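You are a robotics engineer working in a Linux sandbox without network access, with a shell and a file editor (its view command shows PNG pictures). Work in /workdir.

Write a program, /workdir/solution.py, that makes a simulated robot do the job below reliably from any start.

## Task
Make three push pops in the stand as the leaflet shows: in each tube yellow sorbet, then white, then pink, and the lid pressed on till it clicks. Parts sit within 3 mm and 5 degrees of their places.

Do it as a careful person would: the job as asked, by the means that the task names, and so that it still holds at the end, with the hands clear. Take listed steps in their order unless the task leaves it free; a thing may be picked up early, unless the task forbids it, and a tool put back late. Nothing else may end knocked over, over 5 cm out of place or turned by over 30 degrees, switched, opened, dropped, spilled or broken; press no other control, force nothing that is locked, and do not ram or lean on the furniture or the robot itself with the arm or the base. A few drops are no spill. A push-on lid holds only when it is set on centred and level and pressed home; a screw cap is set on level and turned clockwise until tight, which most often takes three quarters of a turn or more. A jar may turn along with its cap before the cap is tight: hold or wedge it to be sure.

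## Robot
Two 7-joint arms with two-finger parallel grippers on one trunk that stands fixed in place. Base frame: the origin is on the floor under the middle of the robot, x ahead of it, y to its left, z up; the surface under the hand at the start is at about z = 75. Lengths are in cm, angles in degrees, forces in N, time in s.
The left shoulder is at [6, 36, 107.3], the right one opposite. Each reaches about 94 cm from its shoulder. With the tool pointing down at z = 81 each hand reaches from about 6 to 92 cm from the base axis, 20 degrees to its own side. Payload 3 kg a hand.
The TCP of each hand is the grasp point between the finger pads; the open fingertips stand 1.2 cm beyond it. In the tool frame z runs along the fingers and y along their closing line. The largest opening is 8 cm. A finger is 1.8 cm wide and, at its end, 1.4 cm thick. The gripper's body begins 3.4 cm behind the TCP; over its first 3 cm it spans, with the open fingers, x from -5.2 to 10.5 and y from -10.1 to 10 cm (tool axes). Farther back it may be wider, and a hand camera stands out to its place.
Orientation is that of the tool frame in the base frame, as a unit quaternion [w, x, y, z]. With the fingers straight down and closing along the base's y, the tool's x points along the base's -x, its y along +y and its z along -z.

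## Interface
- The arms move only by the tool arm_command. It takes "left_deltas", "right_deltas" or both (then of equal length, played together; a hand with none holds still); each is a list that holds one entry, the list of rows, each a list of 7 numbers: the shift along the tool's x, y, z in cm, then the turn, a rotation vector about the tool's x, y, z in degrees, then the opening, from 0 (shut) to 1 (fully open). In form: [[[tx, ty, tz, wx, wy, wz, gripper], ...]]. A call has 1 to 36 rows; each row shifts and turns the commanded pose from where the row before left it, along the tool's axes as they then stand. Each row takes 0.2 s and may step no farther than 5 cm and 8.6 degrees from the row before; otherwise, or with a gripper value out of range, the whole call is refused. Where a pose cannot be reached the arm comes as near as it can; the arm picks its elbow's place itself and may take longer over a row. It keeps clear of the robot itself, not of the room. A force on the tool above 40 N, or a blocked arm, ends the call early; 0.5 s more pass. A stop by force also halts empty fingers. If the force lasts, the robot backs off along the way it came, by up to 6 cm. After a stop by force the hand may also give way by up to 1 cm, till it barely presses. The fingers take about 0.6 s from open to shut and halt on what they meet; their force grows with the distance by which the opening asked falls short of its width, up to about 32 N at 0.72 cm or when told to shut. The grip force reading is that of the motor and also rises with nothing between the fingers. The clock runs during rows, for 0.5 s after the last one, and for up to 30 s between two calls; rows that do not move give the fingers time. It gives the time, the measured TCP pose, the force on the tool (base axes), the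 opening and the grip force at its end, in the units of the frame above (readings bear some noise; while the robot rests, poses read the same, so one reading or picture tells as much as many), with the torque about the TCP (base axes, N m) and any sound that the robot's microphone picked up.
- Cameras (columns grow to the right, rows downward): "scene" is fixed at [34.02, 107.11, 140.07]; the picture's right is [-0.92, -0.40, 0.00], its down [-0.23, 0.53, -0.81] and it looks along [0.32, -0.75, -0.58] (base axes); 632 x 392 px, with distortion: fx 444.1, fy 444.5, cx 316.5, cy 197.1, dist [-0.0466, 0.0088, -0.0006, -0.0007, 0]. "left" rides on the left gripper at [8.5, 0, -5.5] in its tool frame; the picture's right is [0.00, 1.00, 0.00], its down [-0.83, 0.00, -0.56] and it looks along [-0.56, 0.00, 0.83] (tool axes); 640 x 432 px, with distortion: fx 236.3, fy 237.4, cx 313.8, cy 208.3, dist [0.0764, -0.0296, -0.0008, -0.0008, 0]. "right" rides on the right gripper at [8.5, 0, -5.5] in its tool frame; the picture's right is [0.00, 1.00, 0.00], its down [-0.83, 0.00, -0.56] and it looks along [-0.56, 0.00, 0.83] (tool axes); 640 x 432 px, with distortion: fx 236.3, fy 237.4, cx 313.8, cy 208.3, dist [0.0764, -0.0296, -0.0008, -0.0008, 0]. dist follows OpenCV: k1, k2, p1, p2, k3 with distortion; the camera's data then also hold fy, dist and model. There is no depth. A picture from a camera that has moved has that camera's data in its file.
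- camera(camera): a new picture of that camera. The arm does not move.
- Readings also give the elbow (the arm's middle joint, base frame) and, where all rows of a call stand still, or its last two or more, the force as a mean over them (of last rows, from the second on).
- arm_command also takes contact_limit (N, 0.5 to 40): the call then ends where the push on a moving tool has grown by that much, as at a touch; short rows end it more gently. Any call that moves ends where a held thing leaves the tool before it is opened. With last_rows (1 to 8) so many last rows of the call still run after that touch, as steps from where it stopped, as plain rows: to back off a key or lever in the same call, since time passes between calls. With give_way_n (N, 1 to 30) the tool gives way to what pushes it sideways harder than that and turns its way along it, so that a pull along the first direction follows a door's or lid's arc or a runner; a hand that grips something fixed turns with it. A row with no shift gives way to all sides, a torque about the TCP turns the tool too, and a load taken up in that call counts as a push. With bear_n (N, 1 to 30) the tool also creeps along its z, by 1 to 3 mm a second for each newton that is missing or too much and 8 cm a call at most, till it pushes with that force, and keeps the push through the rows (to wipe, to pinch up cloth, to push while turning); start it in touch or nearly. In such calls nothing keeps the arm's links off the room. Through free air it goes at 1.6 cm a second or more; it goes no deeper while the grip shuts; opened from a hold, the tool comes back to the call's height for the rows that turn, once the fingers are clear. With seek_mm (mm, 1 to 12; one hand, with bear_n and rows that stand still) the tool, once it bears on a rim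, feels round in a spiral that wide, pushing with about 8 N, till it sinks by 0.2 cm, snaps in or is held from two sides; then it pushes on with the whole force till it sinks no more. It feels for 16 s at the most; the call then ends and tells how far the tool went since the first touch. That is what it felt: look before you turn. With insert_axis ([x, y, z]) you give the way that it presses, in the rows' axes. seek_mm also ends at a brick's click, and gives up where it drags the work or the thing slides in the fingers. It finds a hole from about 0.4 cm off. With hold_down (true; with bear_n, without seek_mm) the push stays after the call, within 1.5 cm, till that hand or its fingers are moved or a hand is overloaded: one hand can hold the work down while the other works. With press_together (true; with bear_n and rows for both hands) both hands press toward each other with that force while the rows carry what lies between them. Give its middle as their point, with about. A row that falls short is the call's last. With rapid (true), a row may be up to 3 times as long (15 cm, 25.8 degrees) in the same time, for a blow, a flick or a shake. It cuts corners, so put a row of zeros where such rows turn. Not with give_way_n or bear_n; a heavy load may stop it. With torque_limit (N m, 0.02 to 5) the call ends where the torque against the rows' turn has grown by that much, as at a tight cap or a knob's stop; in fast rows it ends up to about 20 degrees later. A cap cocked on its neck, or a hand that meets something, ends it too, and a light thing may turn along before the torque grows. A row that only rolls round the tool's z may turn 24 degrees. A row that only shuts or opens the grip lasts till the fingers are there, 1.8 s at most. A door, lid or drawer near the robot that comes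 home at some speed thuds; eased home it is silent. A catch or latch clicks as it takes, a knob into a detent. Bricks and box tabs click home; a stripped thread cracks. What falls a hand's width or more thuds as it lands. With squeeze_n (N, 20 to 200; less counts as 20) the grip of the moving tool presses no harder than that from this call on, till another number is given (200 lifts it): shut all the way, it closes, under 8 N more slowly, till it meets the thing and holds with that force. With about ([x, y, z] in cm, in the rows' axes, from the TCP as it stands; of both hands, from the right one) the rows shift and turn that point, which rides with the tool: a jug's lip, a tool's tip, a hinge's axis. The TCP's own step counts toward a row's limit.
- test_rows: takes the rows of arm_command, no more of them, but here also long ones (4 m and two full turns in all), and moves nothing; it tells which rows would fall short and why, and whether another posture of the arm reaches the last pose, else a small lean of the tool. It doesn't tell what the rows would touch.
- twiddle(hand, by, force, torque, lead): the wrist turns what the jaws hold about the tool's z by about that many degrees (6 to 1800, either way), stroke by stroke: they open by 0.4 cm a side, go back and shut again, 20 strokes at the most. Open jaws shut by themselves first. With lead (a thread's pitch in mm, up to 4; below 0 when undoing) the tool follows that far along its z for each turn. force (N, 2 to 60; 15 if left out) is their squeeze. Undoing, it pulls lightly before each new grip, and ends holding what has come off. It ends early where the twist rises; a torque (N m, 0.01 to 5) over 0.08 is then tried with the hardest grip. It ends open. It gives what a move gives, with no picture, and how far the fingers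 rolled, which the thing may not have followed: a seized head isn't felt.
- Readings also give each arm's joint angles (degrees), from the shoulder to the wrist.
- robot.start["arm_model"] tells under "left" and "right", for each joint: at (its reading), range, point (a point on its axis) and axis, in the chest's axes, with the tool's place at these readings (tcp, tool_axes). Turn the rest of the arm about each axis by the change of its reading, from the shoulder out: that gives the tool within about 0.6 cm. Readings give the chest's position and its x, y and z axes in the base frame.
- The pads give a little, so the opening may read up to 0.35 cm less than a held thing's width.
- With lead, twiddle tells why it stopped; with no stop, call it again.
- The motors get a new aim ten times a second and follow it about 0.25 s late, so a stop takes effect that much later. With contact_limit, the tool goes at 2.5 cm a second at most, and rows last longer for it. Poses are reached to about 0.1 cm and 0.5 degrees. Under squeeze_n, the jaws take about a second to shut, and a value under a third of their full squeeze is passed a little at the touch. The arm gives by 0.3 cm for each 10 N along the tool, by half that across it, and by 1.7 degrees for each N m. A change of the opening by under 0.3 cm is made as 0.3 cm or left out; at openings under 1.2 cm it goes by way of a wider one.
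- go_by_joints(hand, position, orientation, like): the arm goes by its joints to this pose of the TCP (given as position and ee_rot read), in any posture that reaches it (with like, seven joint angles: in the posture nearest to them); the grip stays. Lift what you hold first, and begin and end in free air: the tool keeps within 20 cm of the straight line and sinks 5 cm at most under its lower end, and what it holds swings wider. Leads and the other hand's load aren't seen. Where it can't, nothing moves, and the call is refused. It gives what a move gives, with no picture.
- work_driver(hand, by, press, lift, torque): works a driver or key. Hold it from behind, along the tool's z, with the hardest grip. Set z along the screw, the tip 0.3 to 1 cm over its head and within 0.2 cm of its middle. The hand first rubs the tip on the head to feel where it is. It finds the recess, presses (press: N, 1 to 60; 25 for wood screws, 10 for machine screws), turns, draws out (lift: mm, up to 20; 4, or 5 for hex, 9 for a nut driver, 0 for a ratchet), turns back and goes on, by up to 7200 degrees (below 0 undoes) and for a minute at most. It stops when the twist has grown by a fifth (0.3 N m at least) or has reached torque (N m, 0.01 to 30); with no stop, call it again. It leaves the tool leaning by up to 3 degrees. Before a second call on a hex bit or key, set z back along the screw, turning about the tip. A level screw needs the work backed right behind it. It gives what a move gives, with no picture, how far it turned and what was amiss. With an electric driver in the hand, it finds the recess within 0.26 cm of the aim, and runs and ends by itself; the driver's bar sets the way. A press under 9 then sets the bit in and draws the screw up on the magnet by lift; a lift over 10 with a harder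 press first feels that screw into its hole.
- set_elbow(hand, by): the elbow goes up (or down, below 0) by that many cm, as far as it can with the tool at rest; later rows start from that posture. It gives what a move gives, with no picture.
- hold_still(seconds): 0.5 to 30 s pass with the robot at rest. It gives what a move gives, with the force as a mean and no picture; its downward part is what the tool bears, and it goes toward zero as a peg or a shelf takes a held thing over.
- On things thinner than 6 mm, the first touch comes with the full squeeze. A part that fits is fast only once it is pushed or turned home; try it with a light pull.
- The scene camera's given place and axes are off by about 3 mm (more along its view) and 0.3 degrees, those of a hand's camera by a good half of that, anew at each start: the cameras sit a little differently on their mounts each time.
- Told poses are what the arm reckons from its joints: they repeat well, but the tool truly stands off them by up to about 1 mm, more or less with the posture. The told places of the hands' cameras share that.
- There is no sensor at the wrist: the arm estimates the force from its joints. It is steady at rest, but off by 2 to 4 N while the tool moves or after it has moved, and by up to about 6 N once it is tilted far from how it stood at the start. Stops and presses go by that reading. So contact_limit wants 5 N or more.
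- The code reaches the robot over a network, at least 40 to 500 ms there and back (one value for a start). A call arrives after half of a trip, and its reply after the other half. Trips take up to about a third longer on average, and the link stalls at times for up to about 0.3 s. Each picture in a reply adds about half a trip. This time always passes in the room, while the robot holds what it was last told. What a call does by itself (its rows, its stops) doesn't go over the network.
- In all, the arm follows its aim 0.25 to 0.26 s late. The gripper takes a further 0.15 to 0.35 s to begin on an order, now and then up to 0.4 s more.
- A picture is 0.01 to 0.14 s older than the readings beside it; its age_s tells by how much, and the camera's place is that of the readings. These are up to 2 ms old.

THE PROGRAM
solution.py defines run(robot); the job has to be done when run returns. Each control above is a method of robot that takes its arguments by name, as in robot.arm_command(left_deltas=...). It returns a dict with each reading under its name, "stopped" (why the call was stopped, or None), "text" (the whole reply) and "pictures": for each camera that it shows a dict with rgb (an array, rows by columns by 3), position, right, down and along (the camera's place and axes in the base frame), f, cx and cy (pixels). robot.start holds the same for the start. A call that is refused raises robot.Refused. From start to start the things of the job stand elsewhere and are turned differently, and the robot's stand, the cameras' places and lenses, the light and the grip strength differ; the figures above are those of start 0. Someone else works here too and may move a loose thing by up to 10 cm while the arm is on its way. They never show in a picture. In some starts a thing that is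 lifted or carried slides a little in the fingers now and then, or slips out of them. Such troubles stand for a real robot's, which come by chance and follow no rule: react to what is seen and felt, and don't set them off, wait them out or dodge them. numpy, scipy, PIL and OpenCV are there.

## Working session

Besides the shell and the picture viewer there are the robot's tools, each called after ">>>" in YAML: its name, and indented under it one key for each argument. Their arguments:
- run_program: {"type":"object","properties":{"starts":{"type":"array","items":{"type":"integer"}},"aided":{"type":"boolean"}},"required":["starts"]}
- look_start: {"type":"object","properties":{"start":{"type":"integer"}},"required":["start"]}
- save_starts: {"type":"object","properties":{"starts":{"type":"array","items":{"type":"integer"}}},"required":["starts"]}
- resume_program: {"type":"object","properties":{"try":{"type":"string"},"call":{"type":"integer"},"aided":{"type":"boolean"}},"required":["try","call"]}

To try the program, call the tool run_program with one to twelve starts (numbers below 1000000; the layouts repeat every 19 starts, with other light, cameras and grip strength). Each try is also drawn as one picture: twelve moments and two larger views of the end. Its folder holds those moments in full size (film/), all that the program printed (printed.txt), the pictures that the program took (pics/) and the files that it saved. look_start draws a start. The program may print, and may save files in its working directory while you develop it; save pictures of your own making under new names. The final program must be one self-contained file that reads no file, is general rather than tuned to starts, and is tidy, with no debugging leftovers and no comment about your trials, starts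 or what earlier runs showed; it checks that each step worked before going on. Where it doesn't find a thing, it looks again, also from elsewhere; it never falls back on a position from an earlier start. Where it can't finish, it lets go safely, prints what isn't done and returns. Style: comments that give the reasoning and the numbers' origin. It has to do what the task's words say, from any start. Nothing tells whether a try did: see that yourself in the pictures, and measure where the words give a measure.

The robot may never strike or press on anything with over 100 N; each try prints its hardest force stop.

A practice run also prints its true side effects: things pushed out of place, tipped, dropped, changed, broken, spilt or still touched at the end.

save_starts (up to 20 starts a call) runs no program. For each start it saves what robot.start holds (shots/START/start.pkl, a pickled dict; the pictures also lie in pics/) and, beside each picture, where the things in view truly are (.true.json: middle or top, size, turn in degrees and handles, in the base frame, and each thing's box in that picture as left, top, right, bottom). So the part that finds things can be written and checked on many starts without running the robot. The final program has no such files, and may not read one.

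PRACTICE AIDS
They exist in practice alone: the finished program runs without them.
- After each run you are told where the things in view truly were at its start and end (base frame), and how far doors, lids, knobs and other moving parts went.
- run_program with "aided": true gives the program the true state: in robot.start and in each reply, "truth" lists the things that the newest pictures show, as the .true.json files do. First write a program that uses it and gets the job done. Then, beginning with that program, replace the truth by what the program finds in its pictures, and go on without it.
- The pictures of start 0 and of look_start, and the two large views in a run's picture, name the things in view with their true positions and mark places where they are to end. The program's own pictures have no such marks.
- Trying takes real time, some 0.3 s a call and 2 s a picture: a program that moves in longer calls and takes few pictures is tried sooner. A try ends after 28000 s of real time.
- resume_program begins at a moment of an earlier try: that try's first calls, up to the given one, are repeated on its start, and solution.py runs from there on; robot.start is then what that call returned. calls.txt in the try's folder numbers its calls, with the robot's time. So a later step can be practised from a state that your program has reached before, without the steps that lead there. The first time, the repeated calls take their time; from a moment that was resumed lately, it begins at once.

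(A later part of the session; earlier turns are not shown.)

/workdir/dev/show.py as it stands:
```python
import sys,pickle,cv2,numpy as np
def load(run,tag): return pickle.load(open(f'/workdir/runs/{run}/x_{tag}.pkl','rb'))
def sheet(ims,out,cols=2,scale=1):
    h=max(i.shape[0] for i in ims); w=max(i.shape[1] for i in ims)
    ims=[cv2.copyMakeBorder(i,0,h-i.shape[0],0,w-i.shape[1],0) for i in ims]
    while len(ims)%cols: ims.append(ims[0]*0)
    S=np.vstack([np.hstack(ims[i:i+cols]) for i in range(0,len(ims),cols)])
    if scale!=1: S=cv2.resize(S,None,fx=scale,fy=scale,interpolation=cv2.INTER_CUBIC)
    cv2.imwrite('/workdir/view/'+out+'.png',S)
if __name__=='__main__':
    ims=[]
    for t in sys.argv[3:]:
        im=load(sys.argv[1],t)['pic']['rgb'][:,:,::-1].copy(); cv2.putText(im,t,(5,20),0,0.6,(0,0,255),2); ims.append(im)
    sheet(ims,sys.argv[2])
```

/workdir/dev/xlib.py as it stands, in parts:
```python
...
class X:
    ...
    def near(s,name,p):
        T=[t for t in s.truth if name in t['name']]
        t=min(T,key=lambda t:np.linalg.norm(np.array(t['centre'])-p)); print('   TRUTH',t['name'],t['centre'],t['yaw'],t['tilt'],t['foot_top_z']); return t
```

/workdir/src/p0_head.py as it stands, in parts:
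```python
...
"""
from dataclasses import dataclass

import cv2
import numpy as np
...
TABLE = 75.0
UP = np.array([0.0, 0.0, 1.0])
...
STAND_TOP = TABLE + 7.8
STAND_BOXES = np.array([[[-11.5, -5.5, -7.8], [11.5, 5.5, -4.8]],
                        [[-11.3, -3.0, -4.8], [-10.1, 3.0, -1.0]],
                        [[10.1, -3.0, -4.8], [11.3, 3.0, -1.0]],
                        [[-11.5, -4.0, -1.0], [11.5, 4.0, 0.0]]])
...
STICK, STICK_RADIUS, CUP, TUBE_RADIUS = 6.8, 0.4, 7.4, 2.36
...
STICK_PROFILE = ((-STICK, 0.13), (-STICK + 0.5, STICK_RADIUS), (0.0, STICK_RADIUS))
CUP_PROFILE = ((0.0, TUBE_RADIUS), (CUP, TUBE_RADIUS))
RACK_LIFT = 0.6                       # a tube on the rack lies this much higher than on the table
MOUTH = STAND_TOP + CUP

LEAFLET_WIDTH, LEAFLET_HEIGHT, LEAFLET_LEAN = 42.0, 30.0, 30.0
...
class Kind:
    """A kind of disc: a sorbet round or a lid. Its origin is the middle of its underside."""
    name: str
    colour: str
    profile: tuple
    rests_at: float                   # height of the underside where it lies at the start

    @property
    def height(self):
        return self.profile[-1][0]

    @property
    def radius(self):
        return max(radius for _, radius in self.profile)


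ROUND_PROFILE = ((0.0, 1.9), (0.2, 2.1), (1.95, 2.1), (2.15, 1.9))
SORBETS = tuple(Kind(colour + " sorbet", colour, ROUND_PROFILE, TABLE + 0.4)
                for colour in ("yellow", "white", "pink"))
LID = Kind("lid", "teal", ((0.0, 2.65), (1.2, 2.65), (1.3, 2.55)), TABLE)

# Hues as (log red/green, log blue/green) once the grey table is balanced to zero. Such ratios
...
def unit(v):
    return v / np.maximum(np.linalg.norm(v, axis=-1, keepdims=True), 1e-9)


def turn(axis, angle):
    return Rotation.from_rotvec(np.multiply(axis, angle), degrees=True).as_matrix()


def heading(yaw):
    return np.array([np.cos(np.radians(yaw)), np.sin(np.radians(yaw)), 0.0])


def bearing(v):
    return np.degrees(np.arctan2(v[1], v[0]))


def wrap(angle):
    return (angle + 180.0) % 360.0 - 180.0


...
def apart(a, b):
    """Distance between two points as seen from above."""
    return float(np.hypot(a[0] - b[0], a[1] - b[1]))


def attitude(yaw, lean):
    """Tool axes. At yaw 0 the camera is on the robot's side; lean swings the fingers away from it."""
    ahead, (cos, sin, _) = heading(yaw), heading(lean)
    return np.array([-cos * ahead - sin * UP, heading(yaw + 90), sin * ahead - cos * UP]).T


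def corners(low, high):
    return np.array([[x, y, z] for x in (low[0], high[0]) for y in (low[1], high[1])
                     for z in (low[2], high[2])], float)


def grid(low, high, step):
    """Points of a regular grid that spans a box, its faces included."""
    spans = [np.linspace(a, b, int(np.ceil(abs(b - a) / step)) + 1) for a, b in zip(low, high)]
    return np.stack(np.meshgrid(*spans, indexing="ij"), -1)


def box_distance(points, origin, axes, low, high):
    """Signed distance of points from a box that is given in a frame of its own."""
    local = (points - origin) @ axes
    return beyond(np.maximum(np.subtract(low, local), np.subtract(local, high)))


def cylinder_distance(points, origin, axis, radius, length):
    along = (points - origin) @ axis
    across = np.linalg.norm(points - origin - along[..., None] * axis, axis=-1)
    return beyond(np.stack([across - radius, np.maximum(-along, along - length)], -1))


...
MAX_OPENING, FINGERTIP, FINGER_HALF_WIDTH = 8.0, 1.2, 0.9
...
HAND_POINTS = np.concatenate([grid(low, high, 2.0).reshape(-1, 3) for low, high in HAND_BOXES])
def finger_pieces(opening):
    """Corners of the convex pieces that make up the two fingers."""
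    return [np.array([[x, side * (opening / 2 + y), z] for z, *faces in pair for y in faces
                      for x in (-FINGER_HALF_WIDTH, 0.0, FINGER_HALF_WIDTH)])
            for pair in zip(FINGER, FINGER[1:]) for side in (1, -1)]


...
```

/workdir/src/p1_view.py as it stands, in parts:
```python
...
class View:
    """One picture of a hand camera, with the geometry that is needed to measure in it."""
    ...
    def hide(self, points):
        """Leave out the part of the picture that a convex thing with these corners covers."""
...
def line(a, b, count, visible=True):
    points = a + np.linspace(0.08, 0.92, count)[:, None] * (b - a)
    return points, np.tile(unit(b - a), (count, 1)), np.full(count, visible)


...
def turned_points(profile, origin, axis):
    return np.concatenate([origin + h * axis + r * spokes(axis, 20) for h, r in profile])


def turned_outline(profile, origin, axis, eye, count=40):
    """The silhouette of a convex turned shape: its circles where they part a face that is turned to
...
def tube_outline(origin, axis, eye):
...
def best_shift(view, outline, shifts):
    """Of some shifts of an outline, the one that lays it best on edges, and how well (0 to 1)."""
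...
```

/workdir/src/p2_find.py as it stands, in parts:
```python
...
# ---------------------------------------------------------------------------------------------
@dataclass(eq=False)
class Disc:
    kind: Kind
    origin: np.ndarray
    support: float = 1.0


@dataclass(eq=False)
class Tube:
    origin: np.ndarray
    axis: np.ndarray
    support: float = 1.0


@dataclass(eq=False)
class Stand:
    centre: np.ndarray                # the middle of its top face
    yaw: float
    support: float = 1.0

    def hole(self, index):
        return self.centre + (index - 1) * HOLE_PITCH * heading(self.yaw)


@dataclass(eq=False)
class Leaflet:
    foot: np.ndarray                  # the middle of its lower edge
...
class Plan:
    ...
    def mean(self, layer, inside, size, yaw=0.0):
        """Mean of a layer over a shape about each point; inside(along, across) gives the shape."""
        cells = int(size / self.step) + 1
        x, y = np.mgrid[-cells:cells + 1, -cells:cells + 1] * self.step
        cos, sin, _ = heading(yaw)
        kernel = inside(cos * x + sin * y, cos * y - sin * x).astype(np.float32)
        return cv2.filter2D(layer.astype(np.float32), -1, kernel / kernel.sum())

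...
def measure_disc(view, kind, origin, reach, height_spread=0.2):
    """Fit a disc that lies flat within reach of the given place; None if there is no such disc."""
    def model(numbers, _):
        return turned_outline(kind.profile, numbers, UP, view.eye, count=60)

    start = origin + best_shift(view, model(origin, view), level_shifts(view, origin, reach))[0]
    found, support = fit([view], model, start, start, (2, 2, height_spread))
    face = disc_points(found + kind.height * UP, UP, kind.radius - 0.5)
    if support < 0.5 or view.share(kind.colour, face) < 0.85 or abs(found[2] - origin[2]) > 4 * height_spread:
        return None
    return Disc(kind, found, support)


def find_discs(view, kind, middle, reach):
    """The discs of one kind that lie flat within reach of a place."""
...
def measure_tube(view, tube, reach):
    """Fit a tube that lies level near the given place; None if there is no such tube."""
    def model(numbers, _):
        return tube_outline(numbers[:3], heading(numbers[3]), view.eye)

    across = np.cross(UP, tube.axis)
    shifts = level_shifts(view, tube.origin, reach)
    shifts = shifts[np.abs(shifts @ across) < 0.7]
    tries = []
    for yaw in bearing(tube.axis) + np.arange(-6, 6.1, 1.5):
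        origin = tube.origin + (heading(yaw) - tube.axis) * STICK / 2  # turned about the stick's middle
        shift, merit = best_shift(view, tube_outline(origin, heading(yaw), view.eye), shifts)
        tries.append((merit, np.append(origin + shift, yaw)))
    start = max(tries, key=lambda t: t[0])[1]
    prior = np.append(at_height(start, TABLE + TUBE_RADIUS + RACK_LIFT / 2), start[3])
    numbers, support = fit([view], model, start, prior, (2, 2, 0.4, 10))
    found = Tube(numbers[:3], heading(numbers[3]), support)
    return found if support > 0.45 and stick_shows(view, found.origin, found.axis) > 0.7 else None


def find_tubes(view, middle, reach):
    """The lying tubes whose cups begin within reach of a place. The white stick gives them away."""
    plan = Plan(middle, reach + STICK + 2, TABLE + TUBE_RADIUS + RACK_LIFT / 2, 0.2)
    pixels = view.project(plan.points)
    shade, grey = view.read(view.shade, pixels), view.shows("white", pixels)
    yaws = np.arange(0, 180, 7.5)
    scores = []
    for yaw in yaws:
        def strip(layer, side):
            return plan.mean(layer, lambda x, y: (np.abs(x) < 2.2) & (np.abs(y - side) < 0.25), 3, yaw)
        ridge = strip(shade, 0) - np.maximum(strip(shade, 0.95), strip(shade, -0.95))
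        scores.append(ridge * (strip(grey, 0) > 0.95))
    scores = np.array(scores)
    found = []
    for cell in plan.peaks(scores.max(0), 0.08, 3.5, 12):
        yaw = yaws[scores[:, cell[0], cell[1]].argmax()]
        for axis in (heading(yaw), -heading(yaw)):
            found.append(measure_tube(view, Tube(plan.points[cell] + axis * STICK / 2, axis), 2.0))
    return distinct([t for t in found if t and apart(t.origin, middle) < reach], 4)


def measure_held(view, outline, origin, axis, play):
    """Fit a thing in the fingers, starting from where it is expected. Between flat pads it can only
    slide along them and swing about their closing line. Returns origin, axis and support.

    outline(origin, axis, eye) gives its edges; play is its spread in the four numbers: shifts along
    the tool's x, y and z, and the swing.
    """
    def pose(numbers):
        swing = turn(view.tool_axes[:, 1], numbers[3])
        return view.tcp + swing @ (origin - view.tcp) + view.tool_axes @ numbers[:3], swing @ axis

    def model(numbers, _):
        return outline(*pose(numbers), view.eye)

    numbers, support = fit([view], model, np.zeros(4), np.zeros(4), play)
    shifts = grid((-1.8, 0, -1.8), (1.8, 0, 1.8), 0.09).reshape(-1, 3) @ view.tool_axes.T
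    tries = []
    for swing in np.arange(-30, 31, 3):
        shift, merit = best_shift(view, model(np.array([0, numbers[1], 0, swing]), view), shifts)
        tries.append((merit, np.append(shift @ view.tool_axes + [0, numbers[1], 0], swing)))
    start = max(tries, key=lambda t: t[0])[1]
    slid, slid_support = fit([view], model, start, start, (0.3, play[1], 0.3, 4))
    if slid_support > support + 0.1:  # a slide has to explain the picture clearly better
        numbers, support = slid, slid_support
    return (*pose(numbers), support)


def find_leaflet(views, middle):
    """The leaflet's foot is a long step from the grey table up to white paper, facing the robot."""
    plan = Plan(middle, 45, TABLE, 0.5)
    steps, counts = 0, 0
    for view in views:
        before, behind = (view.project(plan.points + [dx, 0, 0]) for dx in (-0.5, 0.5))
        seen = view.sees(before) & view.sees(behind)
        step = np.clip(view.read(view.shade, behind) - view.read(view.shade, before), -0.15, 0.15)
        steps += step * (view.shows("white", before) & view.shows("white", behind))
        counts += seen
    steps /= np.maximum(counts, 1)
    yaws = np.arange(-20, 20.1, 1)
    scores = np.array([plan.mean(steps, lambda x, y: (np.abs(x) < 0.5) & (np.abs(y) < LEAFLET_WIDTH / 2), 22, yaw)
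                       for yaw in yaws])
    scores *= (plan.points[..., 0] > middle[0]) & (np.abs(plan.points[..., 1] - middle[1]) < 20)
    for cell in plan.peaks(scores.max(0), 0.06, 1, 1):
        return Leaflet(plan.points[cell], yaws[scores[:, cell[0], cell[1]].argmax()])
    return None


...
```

```bash
cd /workdir && cp -r src src_old && python3 - <<'E'
import re
p=open('src/p0_head.py').read()
p=p.replace('''from dataclasses import dataclass

''','''import heapq
from dataclasses import dataclass

''')
p=p.replace('''    """A kind of disc: a sorbet round or a lid. Its origin is the middle of its underside."""
    name: str
    colour: str
    profile: tuple
    rests_at: float                   # height of the underside where it lies at the start
''','''    """A kind of part. The origin of a disc (a sorbet round or a lid) is the middle of its underside."""
    name: str
    colour: str
    profile: tuple
    rests_at: float                   # height of the origin where the part lies at the start
    opening: float                    # the jaws pass it at this opening and still miss its neighbours
    grip: float                       # the opening that is asked to hold it
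''')
p=p.replace('''SORBETS = tuple(Kind(colour + " sorbet", colour, ROUND_PROFILE, TABLE + 0.4)
                for colour in ("yellow", "white", "pink"))
LID = Kind("lid", "teal", ((0.0, 2.65), (1.2, 2.65), (1.3, 2.55)), TABLE)
''','''TUBE = Kind("tube", "white", STICK_PROFILE + CUP_PROFILE, TABLE + TUBE_RADIUS + RACK_LIFT / 2, 5.8, 0.0)
# Sorbet dents from about 7 N on, and the jaws press with 20 N from 1 mm under a thing's width.
# So they are asked for only 0.6 mm less than a round's 4.2 cm, which gives 1 to 2 N.
SORBETS = tuple(Kind(colour + " sorbet", colour, ROUND_PROFILE, TABLE + TRAY_LIFT, 5.6, 4.14)
                for colour in ("yellow", "white", "pink"))
LID = Kind("lid", "teal", ((0.0, 2.65), (1.2, 2.65), (1.3, 2.55)), TABLE, 7.0, 0.0)
KINDS = (TUBE, *SORBETS, LID)         # in the leaflet's order
''')
p=p.replace('''RACK_LIFT = 0.6                       # a tube on the rack lies this much higher than on the table
MOUTH = STAND_TOP + CUP
''','''RACK_LIFT, TRAY_LIFT = 0.6, 0.4       # things on the rack or the tray lie this much above the table
MOUTH = STAND_TOP + CUP
LID_SEAT = MOUTH - 1.1                # the underside of a lid that is pressed home
''')
open('src/p0_head.py','w').write(p)
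p=open('src/p2_find.py').read()
a=p.index('@dataclass(eq=False)\nclass Disc'); b=p.index('@dataclass(eq=False)\nclass Stand')
p=p[:a]+'''@dataclass(eq=False)
class Part:
    kind: Kind
    origin: np.ndarray
    axis: np.ndarray
    support: float = 1.0              # the share of its outline that was found in the picture

    def outline(self, eye):
        if self.kind is TUBE:
            return tube_outline(self.origin, self.axis, eye)
        return turned_outline(self.kind.profile, self.origin, self.axis, eye, count=60)

    def points(self):
        return turned_points(self.kind.profile, self.origin, self.axis)

    def distance(self, points):
        profile = self.kind.profile
        return np.min([cylinder_distance(points, self.origin + h0 * self.axis, self.axis, max(r0, r1), h1 - h0)
                       for (h0, r0), (h1, r1) in zip(profile, profile[1:]) if h1 > h0], axis=0)

    def moved(self, shift, rotation=np.eye(3)):
        """The part turned about the frame's origin and then shifted."""
        return Part(self.kind, rotation @ self.origin + shift, rotation @ self.axis, self.support)


'''+p[b:]
p=p.replace('''        return turned_outline(kind.profile, numbers, UP, view.eye, count=60)

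    start''','''        return Part(kind, numbers, UP).outline(view.eye)

    start''')
p=p.replace('return Disc(kind, found, support)','return Part(kind, found, UP, support)')
p=p.replace('Tube(numbers[:3], heading(numbers[3]), support)','Part(TUBE, numbers[:3], heading(numbers[3]), support)')
p=p.replace('Tube(plan.points[cell] + axis * STICK / 2, axis)','Part(TUBE, plan.points[cell] + axis * STICK / 2, axis)')
p=p.replace('TABLE + TUBE_RADIUS + RACK_LIFT / 2','TUBE.rests_at')
a=p.index('def measure_held'); b=p.index('def find_leaflet')
p=p[:a]+'''def find_parts(view, kind, middle, reach):
    return find_tubes(view, middle, reach) if kind is TUBE else find_discs(view, kind, middle, reach)


def measure_held(view, load):
    """Fit a part in the fingers, given and returned in the tool frame. Between flat pads it can
    only slide along them and swing about their closing line."""
    def slid(numbers):
        return load.moved(numbers[:3], turn([0, 1, 0], numbers[3]))

    def model(numbers, _):
        return slid(numbers).moved(view.tcp, view.tool_axes).outline(view.eye)

    # One picture hardly tells a shift along its rays from a swing, so the fit keeps near the known
    # grasp, and a real slide has to explain the picture clearly better.
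    numbers, support = fit([view], model, np.zeros(4), np.zeros(4), (0.2, 0.2, 0.03, 0.5))
    shifts = grid((-1.8, 0, -1.8), (1.8, 0, 1.8), 0.09).reshape(-1, 3) @ view.tool_axes.T
    tries = []
    for swing in np.arange(-30, 31, 3):
        shift, merit = best_shift(view, model(np.array([0, numbers[1], 0, swing]), view), shifts)
        tries.append((merit, np.append(shift @ view.tool_axes + [0, numbers[1], 0], swing)))
    start = max(tries, key=lambda t: t[0])[1]
    other, other_support = fit([view], model, start, start, (0.3, 0.2, 0.3, 4))
    if other_support > support + 0.1:
        numbers, support = other, other_support
    found = slid(numbers)
    found.support = support
    return found


'''+p[b:]
open('src/p2_find.py','w').write(p)
E
cat > src/p3_move.py <<'E'
# ---------------------------------------------------------------------------------------------
# Moving an arm
# ---------------------------------------------------------------------------------------------
class Mishap(Exception):
    """A step did not work, or cannot be done as things stand."""


@dataclass(eq=False)
class Pose:
    position: np.ndarray
    yaw: float
    lean: float = 0.0

    @property
    def axes(self):
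        return attitude(self.yaw, self.lean)

    def moved(self, shift):
        return Pose(self.position + shift, self.yaw, self.lean)

    def above(self, z):
        return self.moved(max(z - self.position[2], 0.0) * UP)


def between(poses, step, rate):
    """The poses along a way, after its first, at most step cm and rate degrees apart."""
    way = []
    for a, b in zip(poses, poses[1:]):
        shift, yaw, lean = b.position - a.position, b.yaw - a.yaw, b.lean - a.lean
        count = int(np.ceil(max(np.linalg.norm(shift) / step, np.hypot(yaw, lean) / rate) - 1e-3))
        way += [Pose(a.position + s * shift, a.yaw + s * yaw, a.lean + s * lean)
                for s in np.linspace(0, 1, count + 1)[1:]]
    return way


class Arm:
    """One arm: its readings, the pose it was last told, and what it holds."""

    MOST_ROWS = 36
    # From the arm's model: the last joint lies 20.7 cm behind the TCP and 8.8 cm beside the wrist
    # joint, and that one can be from 33 to 71.5 cm from the shoulder.
    FLANGE, WRIST_OFFSET, WRIST_REACH = 20.7, 8.8, (33.0, 71.5)

    def __init__(self, robot, side):
        self.robot, self.side, self.reading = robot, side, robot.start
        model = robot.start["arm_model"][side]
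        self.shoulder = robot.start["chest position"] + np.dot(model["point"][0], robot.start["chest axes"])
        sense = -np.sign(np.dot(model["axis"][-1], model["tool_axes"][2]))
        self.twists = np.sort(sense * np.array(model["range"][-1]))
        self.mount = np.zeros(6)      # correction of the camera's told place
        self.opening = MAX_OPENING
        self.load = None              # the part in the fingers, in the tool frame
        self.take_bearings()

    def read(self, name):
        return self.reading[f"{self.side}_{name}"]

    def measured(self):
        w, x, y, z = self.read("ee_rot")
        return np.array(self.read("position")), Rotation.from_quat([x, y, z, w]).as_matrix()

    def take_bearings(self):
        """Rows count from the commanded pose, which after a stop is where the tool got to."""
        self.aim = position, axes = self.measured()
        yaw = bearing(axes[:, 1]) - 90
        self.pose = self.unwound(Pose(position, yaw, bearing([-axes[2, 2], axes[:, 2] @ heading(yaw)])))

    def azimuth(self, position):
        return bearing(position - self.shoulder)

    def unwound(self, pose):
        """The same pose with its yaw counted so that the last joint need not pass its stops."""
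        middle = self.azimuth(pose.position) + self.twists.mean()
        return Pose(pose.position, middle + wrap(pose.yaw - middle), pose.lean)

    def wrist(self, pose):
        along = pose.axes[:, 2]
        flange = pose.position - self.FLANGE * along
        toward = self.shoulder - flange
        return flange + self.WRIST_OFFSET * unit(toward - (toward @ along) * along)

    def slack(self, pose):
        """How far a pose is inside the arm's limits, in cm; 10 degrees of the last joint count as 1."""
        stretch = np.linalg.norm(self.wrist(pose) - self.shoulder)
        twist = pose.yaw - self.azimuth(pose.position)
        return min(stretch - self.WRIST_REACH[0], self.WRIST_REACH[1] - stretch,
                   (twist - self.twists[0]) / 10 - 1, (self.twists[1] - twist) / 10 - 1)

    def rows(self, way):
        position, axes = self.aim
        rows = []
        for pose in way:
            rotation = Rotation.from_matrix(axes.T @ pose.axes).as_rotvec(degrees=True)
            rows.append(np.r_[(pose.position - position) @ axes, rotation, self.opening / MAX_OPENING].tolist())
            position, axes = pose.position, pose.axes
        return {f"{self.side}_deltas": [rows]}

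    def can(self, poses):
        """Ask the robot whether the arm can pass these poses."""
        way = between([self.pose, *poses], 30, 30)
        if not 0 < len(way) <= self.MOST_ROWS:
            return not way
        try:
            return f"{self.side} hand would fall short" not in self.robot.test_rows(**self.rows(way))
        except self.robot.Refused:
            return False

    def play(self, way, **options):
        """Run one row for each pose. Returns why the arm stopped short, or None."""
        for first in range(0, len(way), self.MOST_ROWS):
            piece = way[first:first + self.MOST_ROWS]
            self.reading = self.robot.arm_command(**self.rows(piece), **options)
            self.pose, self.aim = piece[-1], (piece[-1].position, piece[-1].axes)
            if self.reading["stopped"]:
                self.take_bearings()
                return self.reading["stopped"]
        return None

    def go(self, *poses, step=3.5):
        """Move through free air."""
        way = between([self.pose, *poses], step, 7.0)
        stop = self.play(way)
        if stop and self.load is None and "held thing" in stop:  # only the part just let go of
            stop = self.play(between([self.pose, *poses], step, 7.0))
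        if way and not stop and np.linalg.norm(self.measured()[0] - way[-1].position) > 1.0:
            self.take_bearings()
            stop = "it fell short"
        if stop:
            raise Mishap(f"the {self.side} arm stopped: {stop}")

    def feel(self, pose, limit, step=0.5):
        """Move till the push on the tool has grown by limit. True if the pose was reached."""
        return not self.play(between([self.pose, pose], step, 3.0), contact_limit=limit)

    def set_opening(self, opening):
        """A single still row lasts till the fingers are there and lets them close without overshoot."""
        if opening != self.opening:
            self.opening = opening
            self.play([self.pose])

    def look(self):
        picture = self.robot.camera(camera=self.side)["pictures"][self.side]
        return View(picture, *self.measured(), self.read("gripper_width"), self.mount)

    def carried(self, pose):
        """The load in the base frame when the tool is at a pose."""
        return self.load.moved(pose.position, pose.axes)

    def grasped(self, part):
        """A part of the room in the tool frame."""
        position, axes = self.measured()
        return part.moved(-position).moved(0.0, axes.T)

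    def bulk(self, pose, opening):
        """Points of the hand and forearm, each with the distance it has to keep from things."""
        fingers = np.concatenate(finger_pieces(opening))
        wrist = self.wrist(pose)
        # The elbow stays up, so the straight line to the shoulder is the forearm's lowest course.
        forearm = wrist + np.arange(0, 25, 4)[:, None] * unit(self.shoulder - wrist)
        groups = ((pose.position + fingers @ pose.axes.T, 0.1), (pose.position + HAND_POINTS @ pose.axes.T, 0.6),
                  (forearm, 7.0))
        return (np.concatenate([points for points, _ in groups]),
                np.concatenate([np.full(len(points), margin) for points, margin in groups]))


# ---------------------------------------------------------------------------------------------
# The room as far as it is known, and ways through it
# ---------------------------------------------------------------------------------------------
class Room:
    def __init__(self):
        self.stand = self.leaflet = None
        self.loose = []               # the parts that still lie about
        self.pops = [[], [], []]      # the kinds that are in place at each hole
        self.bare = None              # a plan of the table and the radius of bare table at each point

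    def filled(self):
        return [bool(pop) for pop in self.pops]

    def standing(self):
        return [Part(TUBE, self.stand.hole(i), UP) for i in np.flatnonzero(self.filled())]

    def screen(self, view):
        """Leave the leaflet's drawings and what is in the stand out of a search for loose parts."""
        if self.leaflet:
            view.hide(self.leaflet.corners())
        for box in STAND_BOXES[[0, 3]]:
            view.hide(self.stand.centre + grid(*box, 3).reshape(-1, 3) @ turn(UP, self.stand.yaw).T)
        for tube in self.standing():
            view.hide(turned_points(((0.0, LID.radius), (CUP + 0.5, LID.radius)), tube.origin, UP))
        return view

    def distance(self, points, spare=None):
        """Distance of points from the nearest thing on the table, but for one that is to be touched."""
        gaps = [np.full(len(points), np.inf)]
        if self.stand:
            gaps += [box_distance(points, self.stand.centre, turn(UP, self.stand.yaw), *box) for box in STAND_BOXES]
            gaps += [tube.distance(points) - (LID.radius - TUBE_RADIUS) * (points[:, 2] > LID_SEAT)
                     for tube in self.standing() if spare is None or apart(tube.origin, spare) > 2]
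        if self.leaflet:
            gaps.append(box_distance(points, self.leaflet.foot, self.leaflet.axes(),
                                     (-0.7, -LEAFLET_WIDTH / 2 - 1, 0), (15, LEAFLET_WIDTH / 2 + 1, LEAFLET_HEIGHT)))
        gaps += [part.distance(points) for part in self.loose if spare is None or apart(part.origin, spare) > 2]
        return np.min(gaps, axis=0)

    def clearance(self, arm, poses, opening, spare=None):
        """The least room to spare for the hand at some poses; below 0 if it comes too near."""
        points, margins = (np.concatenate(v) for v in zip(*(arm.bulk(pose, opening) for pose in poses)))
        if (points[:, 2] - margins).min() < TABLE:
            return -1.0
        return (self.distance(points, spare) - margins).min()

    def bare_radius(self, points):
        plan, radii = self.bare
        cells = (points - plan.points[0, 0])[:, :2].T / plan.step
        return ndimage.map_coordinates(radii, cells, order=1)

    def route(self, arm, goal):
        """A way from the arm's pose to a goal, or None: up, across and down, no higher than needed.
        Far out only some attitudes are in reach, so there it may have to swing in to turn."""
        opening = max(arm.opening, arm.read("gripper_width"))
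        for height in TABLE + np.array([0, 15, 22, 27, 32]):
            for radius in (np.inf, 68, 56):
                ends = [pose.above(height) for pose in (arm.pose, goal)]
                inner = [pose.moved(min(radius - apart(pose.position, arm.shoulder), 0)
                                    * heading(arm.azimuth(pose.position))) for pose in ends]
                across = [ends[0], *between([ends[0], *inner, ends[1]], 3.0, 12.0)]
                if min(arm.slack(pose) for pose in across) < min(arm.slack(arm.pose), 0):
                    continue
                # Its ends may be as tight as the work there demands; the rest has to keep 1.5 cm more.
                tight = [self.clearance(arm, [pose], opening) for pose in (arm.pose, goal)]
                room = self.clearance(arm, across, opening)
                if arm.load:
                    room = min(room, self.distance(np.concatenate([arm.carried(p).points() for p in across])).min())
                if room > min(1.5, min(tight) - 0.2):
                    return [ends[0], *inner, ends[1], goal]
        return None

    def choose(self, arm, options, opening, spare=None):
        """Of some manoeuvres, each a cost and the poses to pass, take the cheapest that the arm can
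        reach and that keeps clear. Returns the way to its first pose, and its poses."""
        queue = []
        for cost, poses in options:
            first = arm.unwound(poses[0])
            poses = [Pose(p.position, p.yaw + first.yaw - poses[0].yaw, p.lean) for p in poses]
            slack = min(arm.slack(pose) for pose in poses)
            if slack > 0:
                queue.append((cost + 8 * max(2.5 - slack, 0), len(queue), False, poses))
        heapq.heapify(queue)
        while queue:                  # the dear checks are made only for what is still the cheapest
            cost, number, clear, poses = heapq.heappop(queue)
            if clear:
                way = self.route(arm, poses[0])
                if way and arm.can(way + poses[1:]):
                    return way, poses
            else:
                room = self.clearance(arm, [poses[0], *between(poses, 2.0, 12.0)], opening, spare)
                if room > 0:
                    heapq.heappush(queue, (cost + 30 * max(1.2 - room, 0), number, True, poses))
        raise Mishap(f"the {arm.side} arm has no clear way")


E
```

```text
(no output)
```

```bash
cd /workdir/dev && python3 show.py 003_start0 a trayB tubesD standB tubesC
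```

```text
(no output)
```

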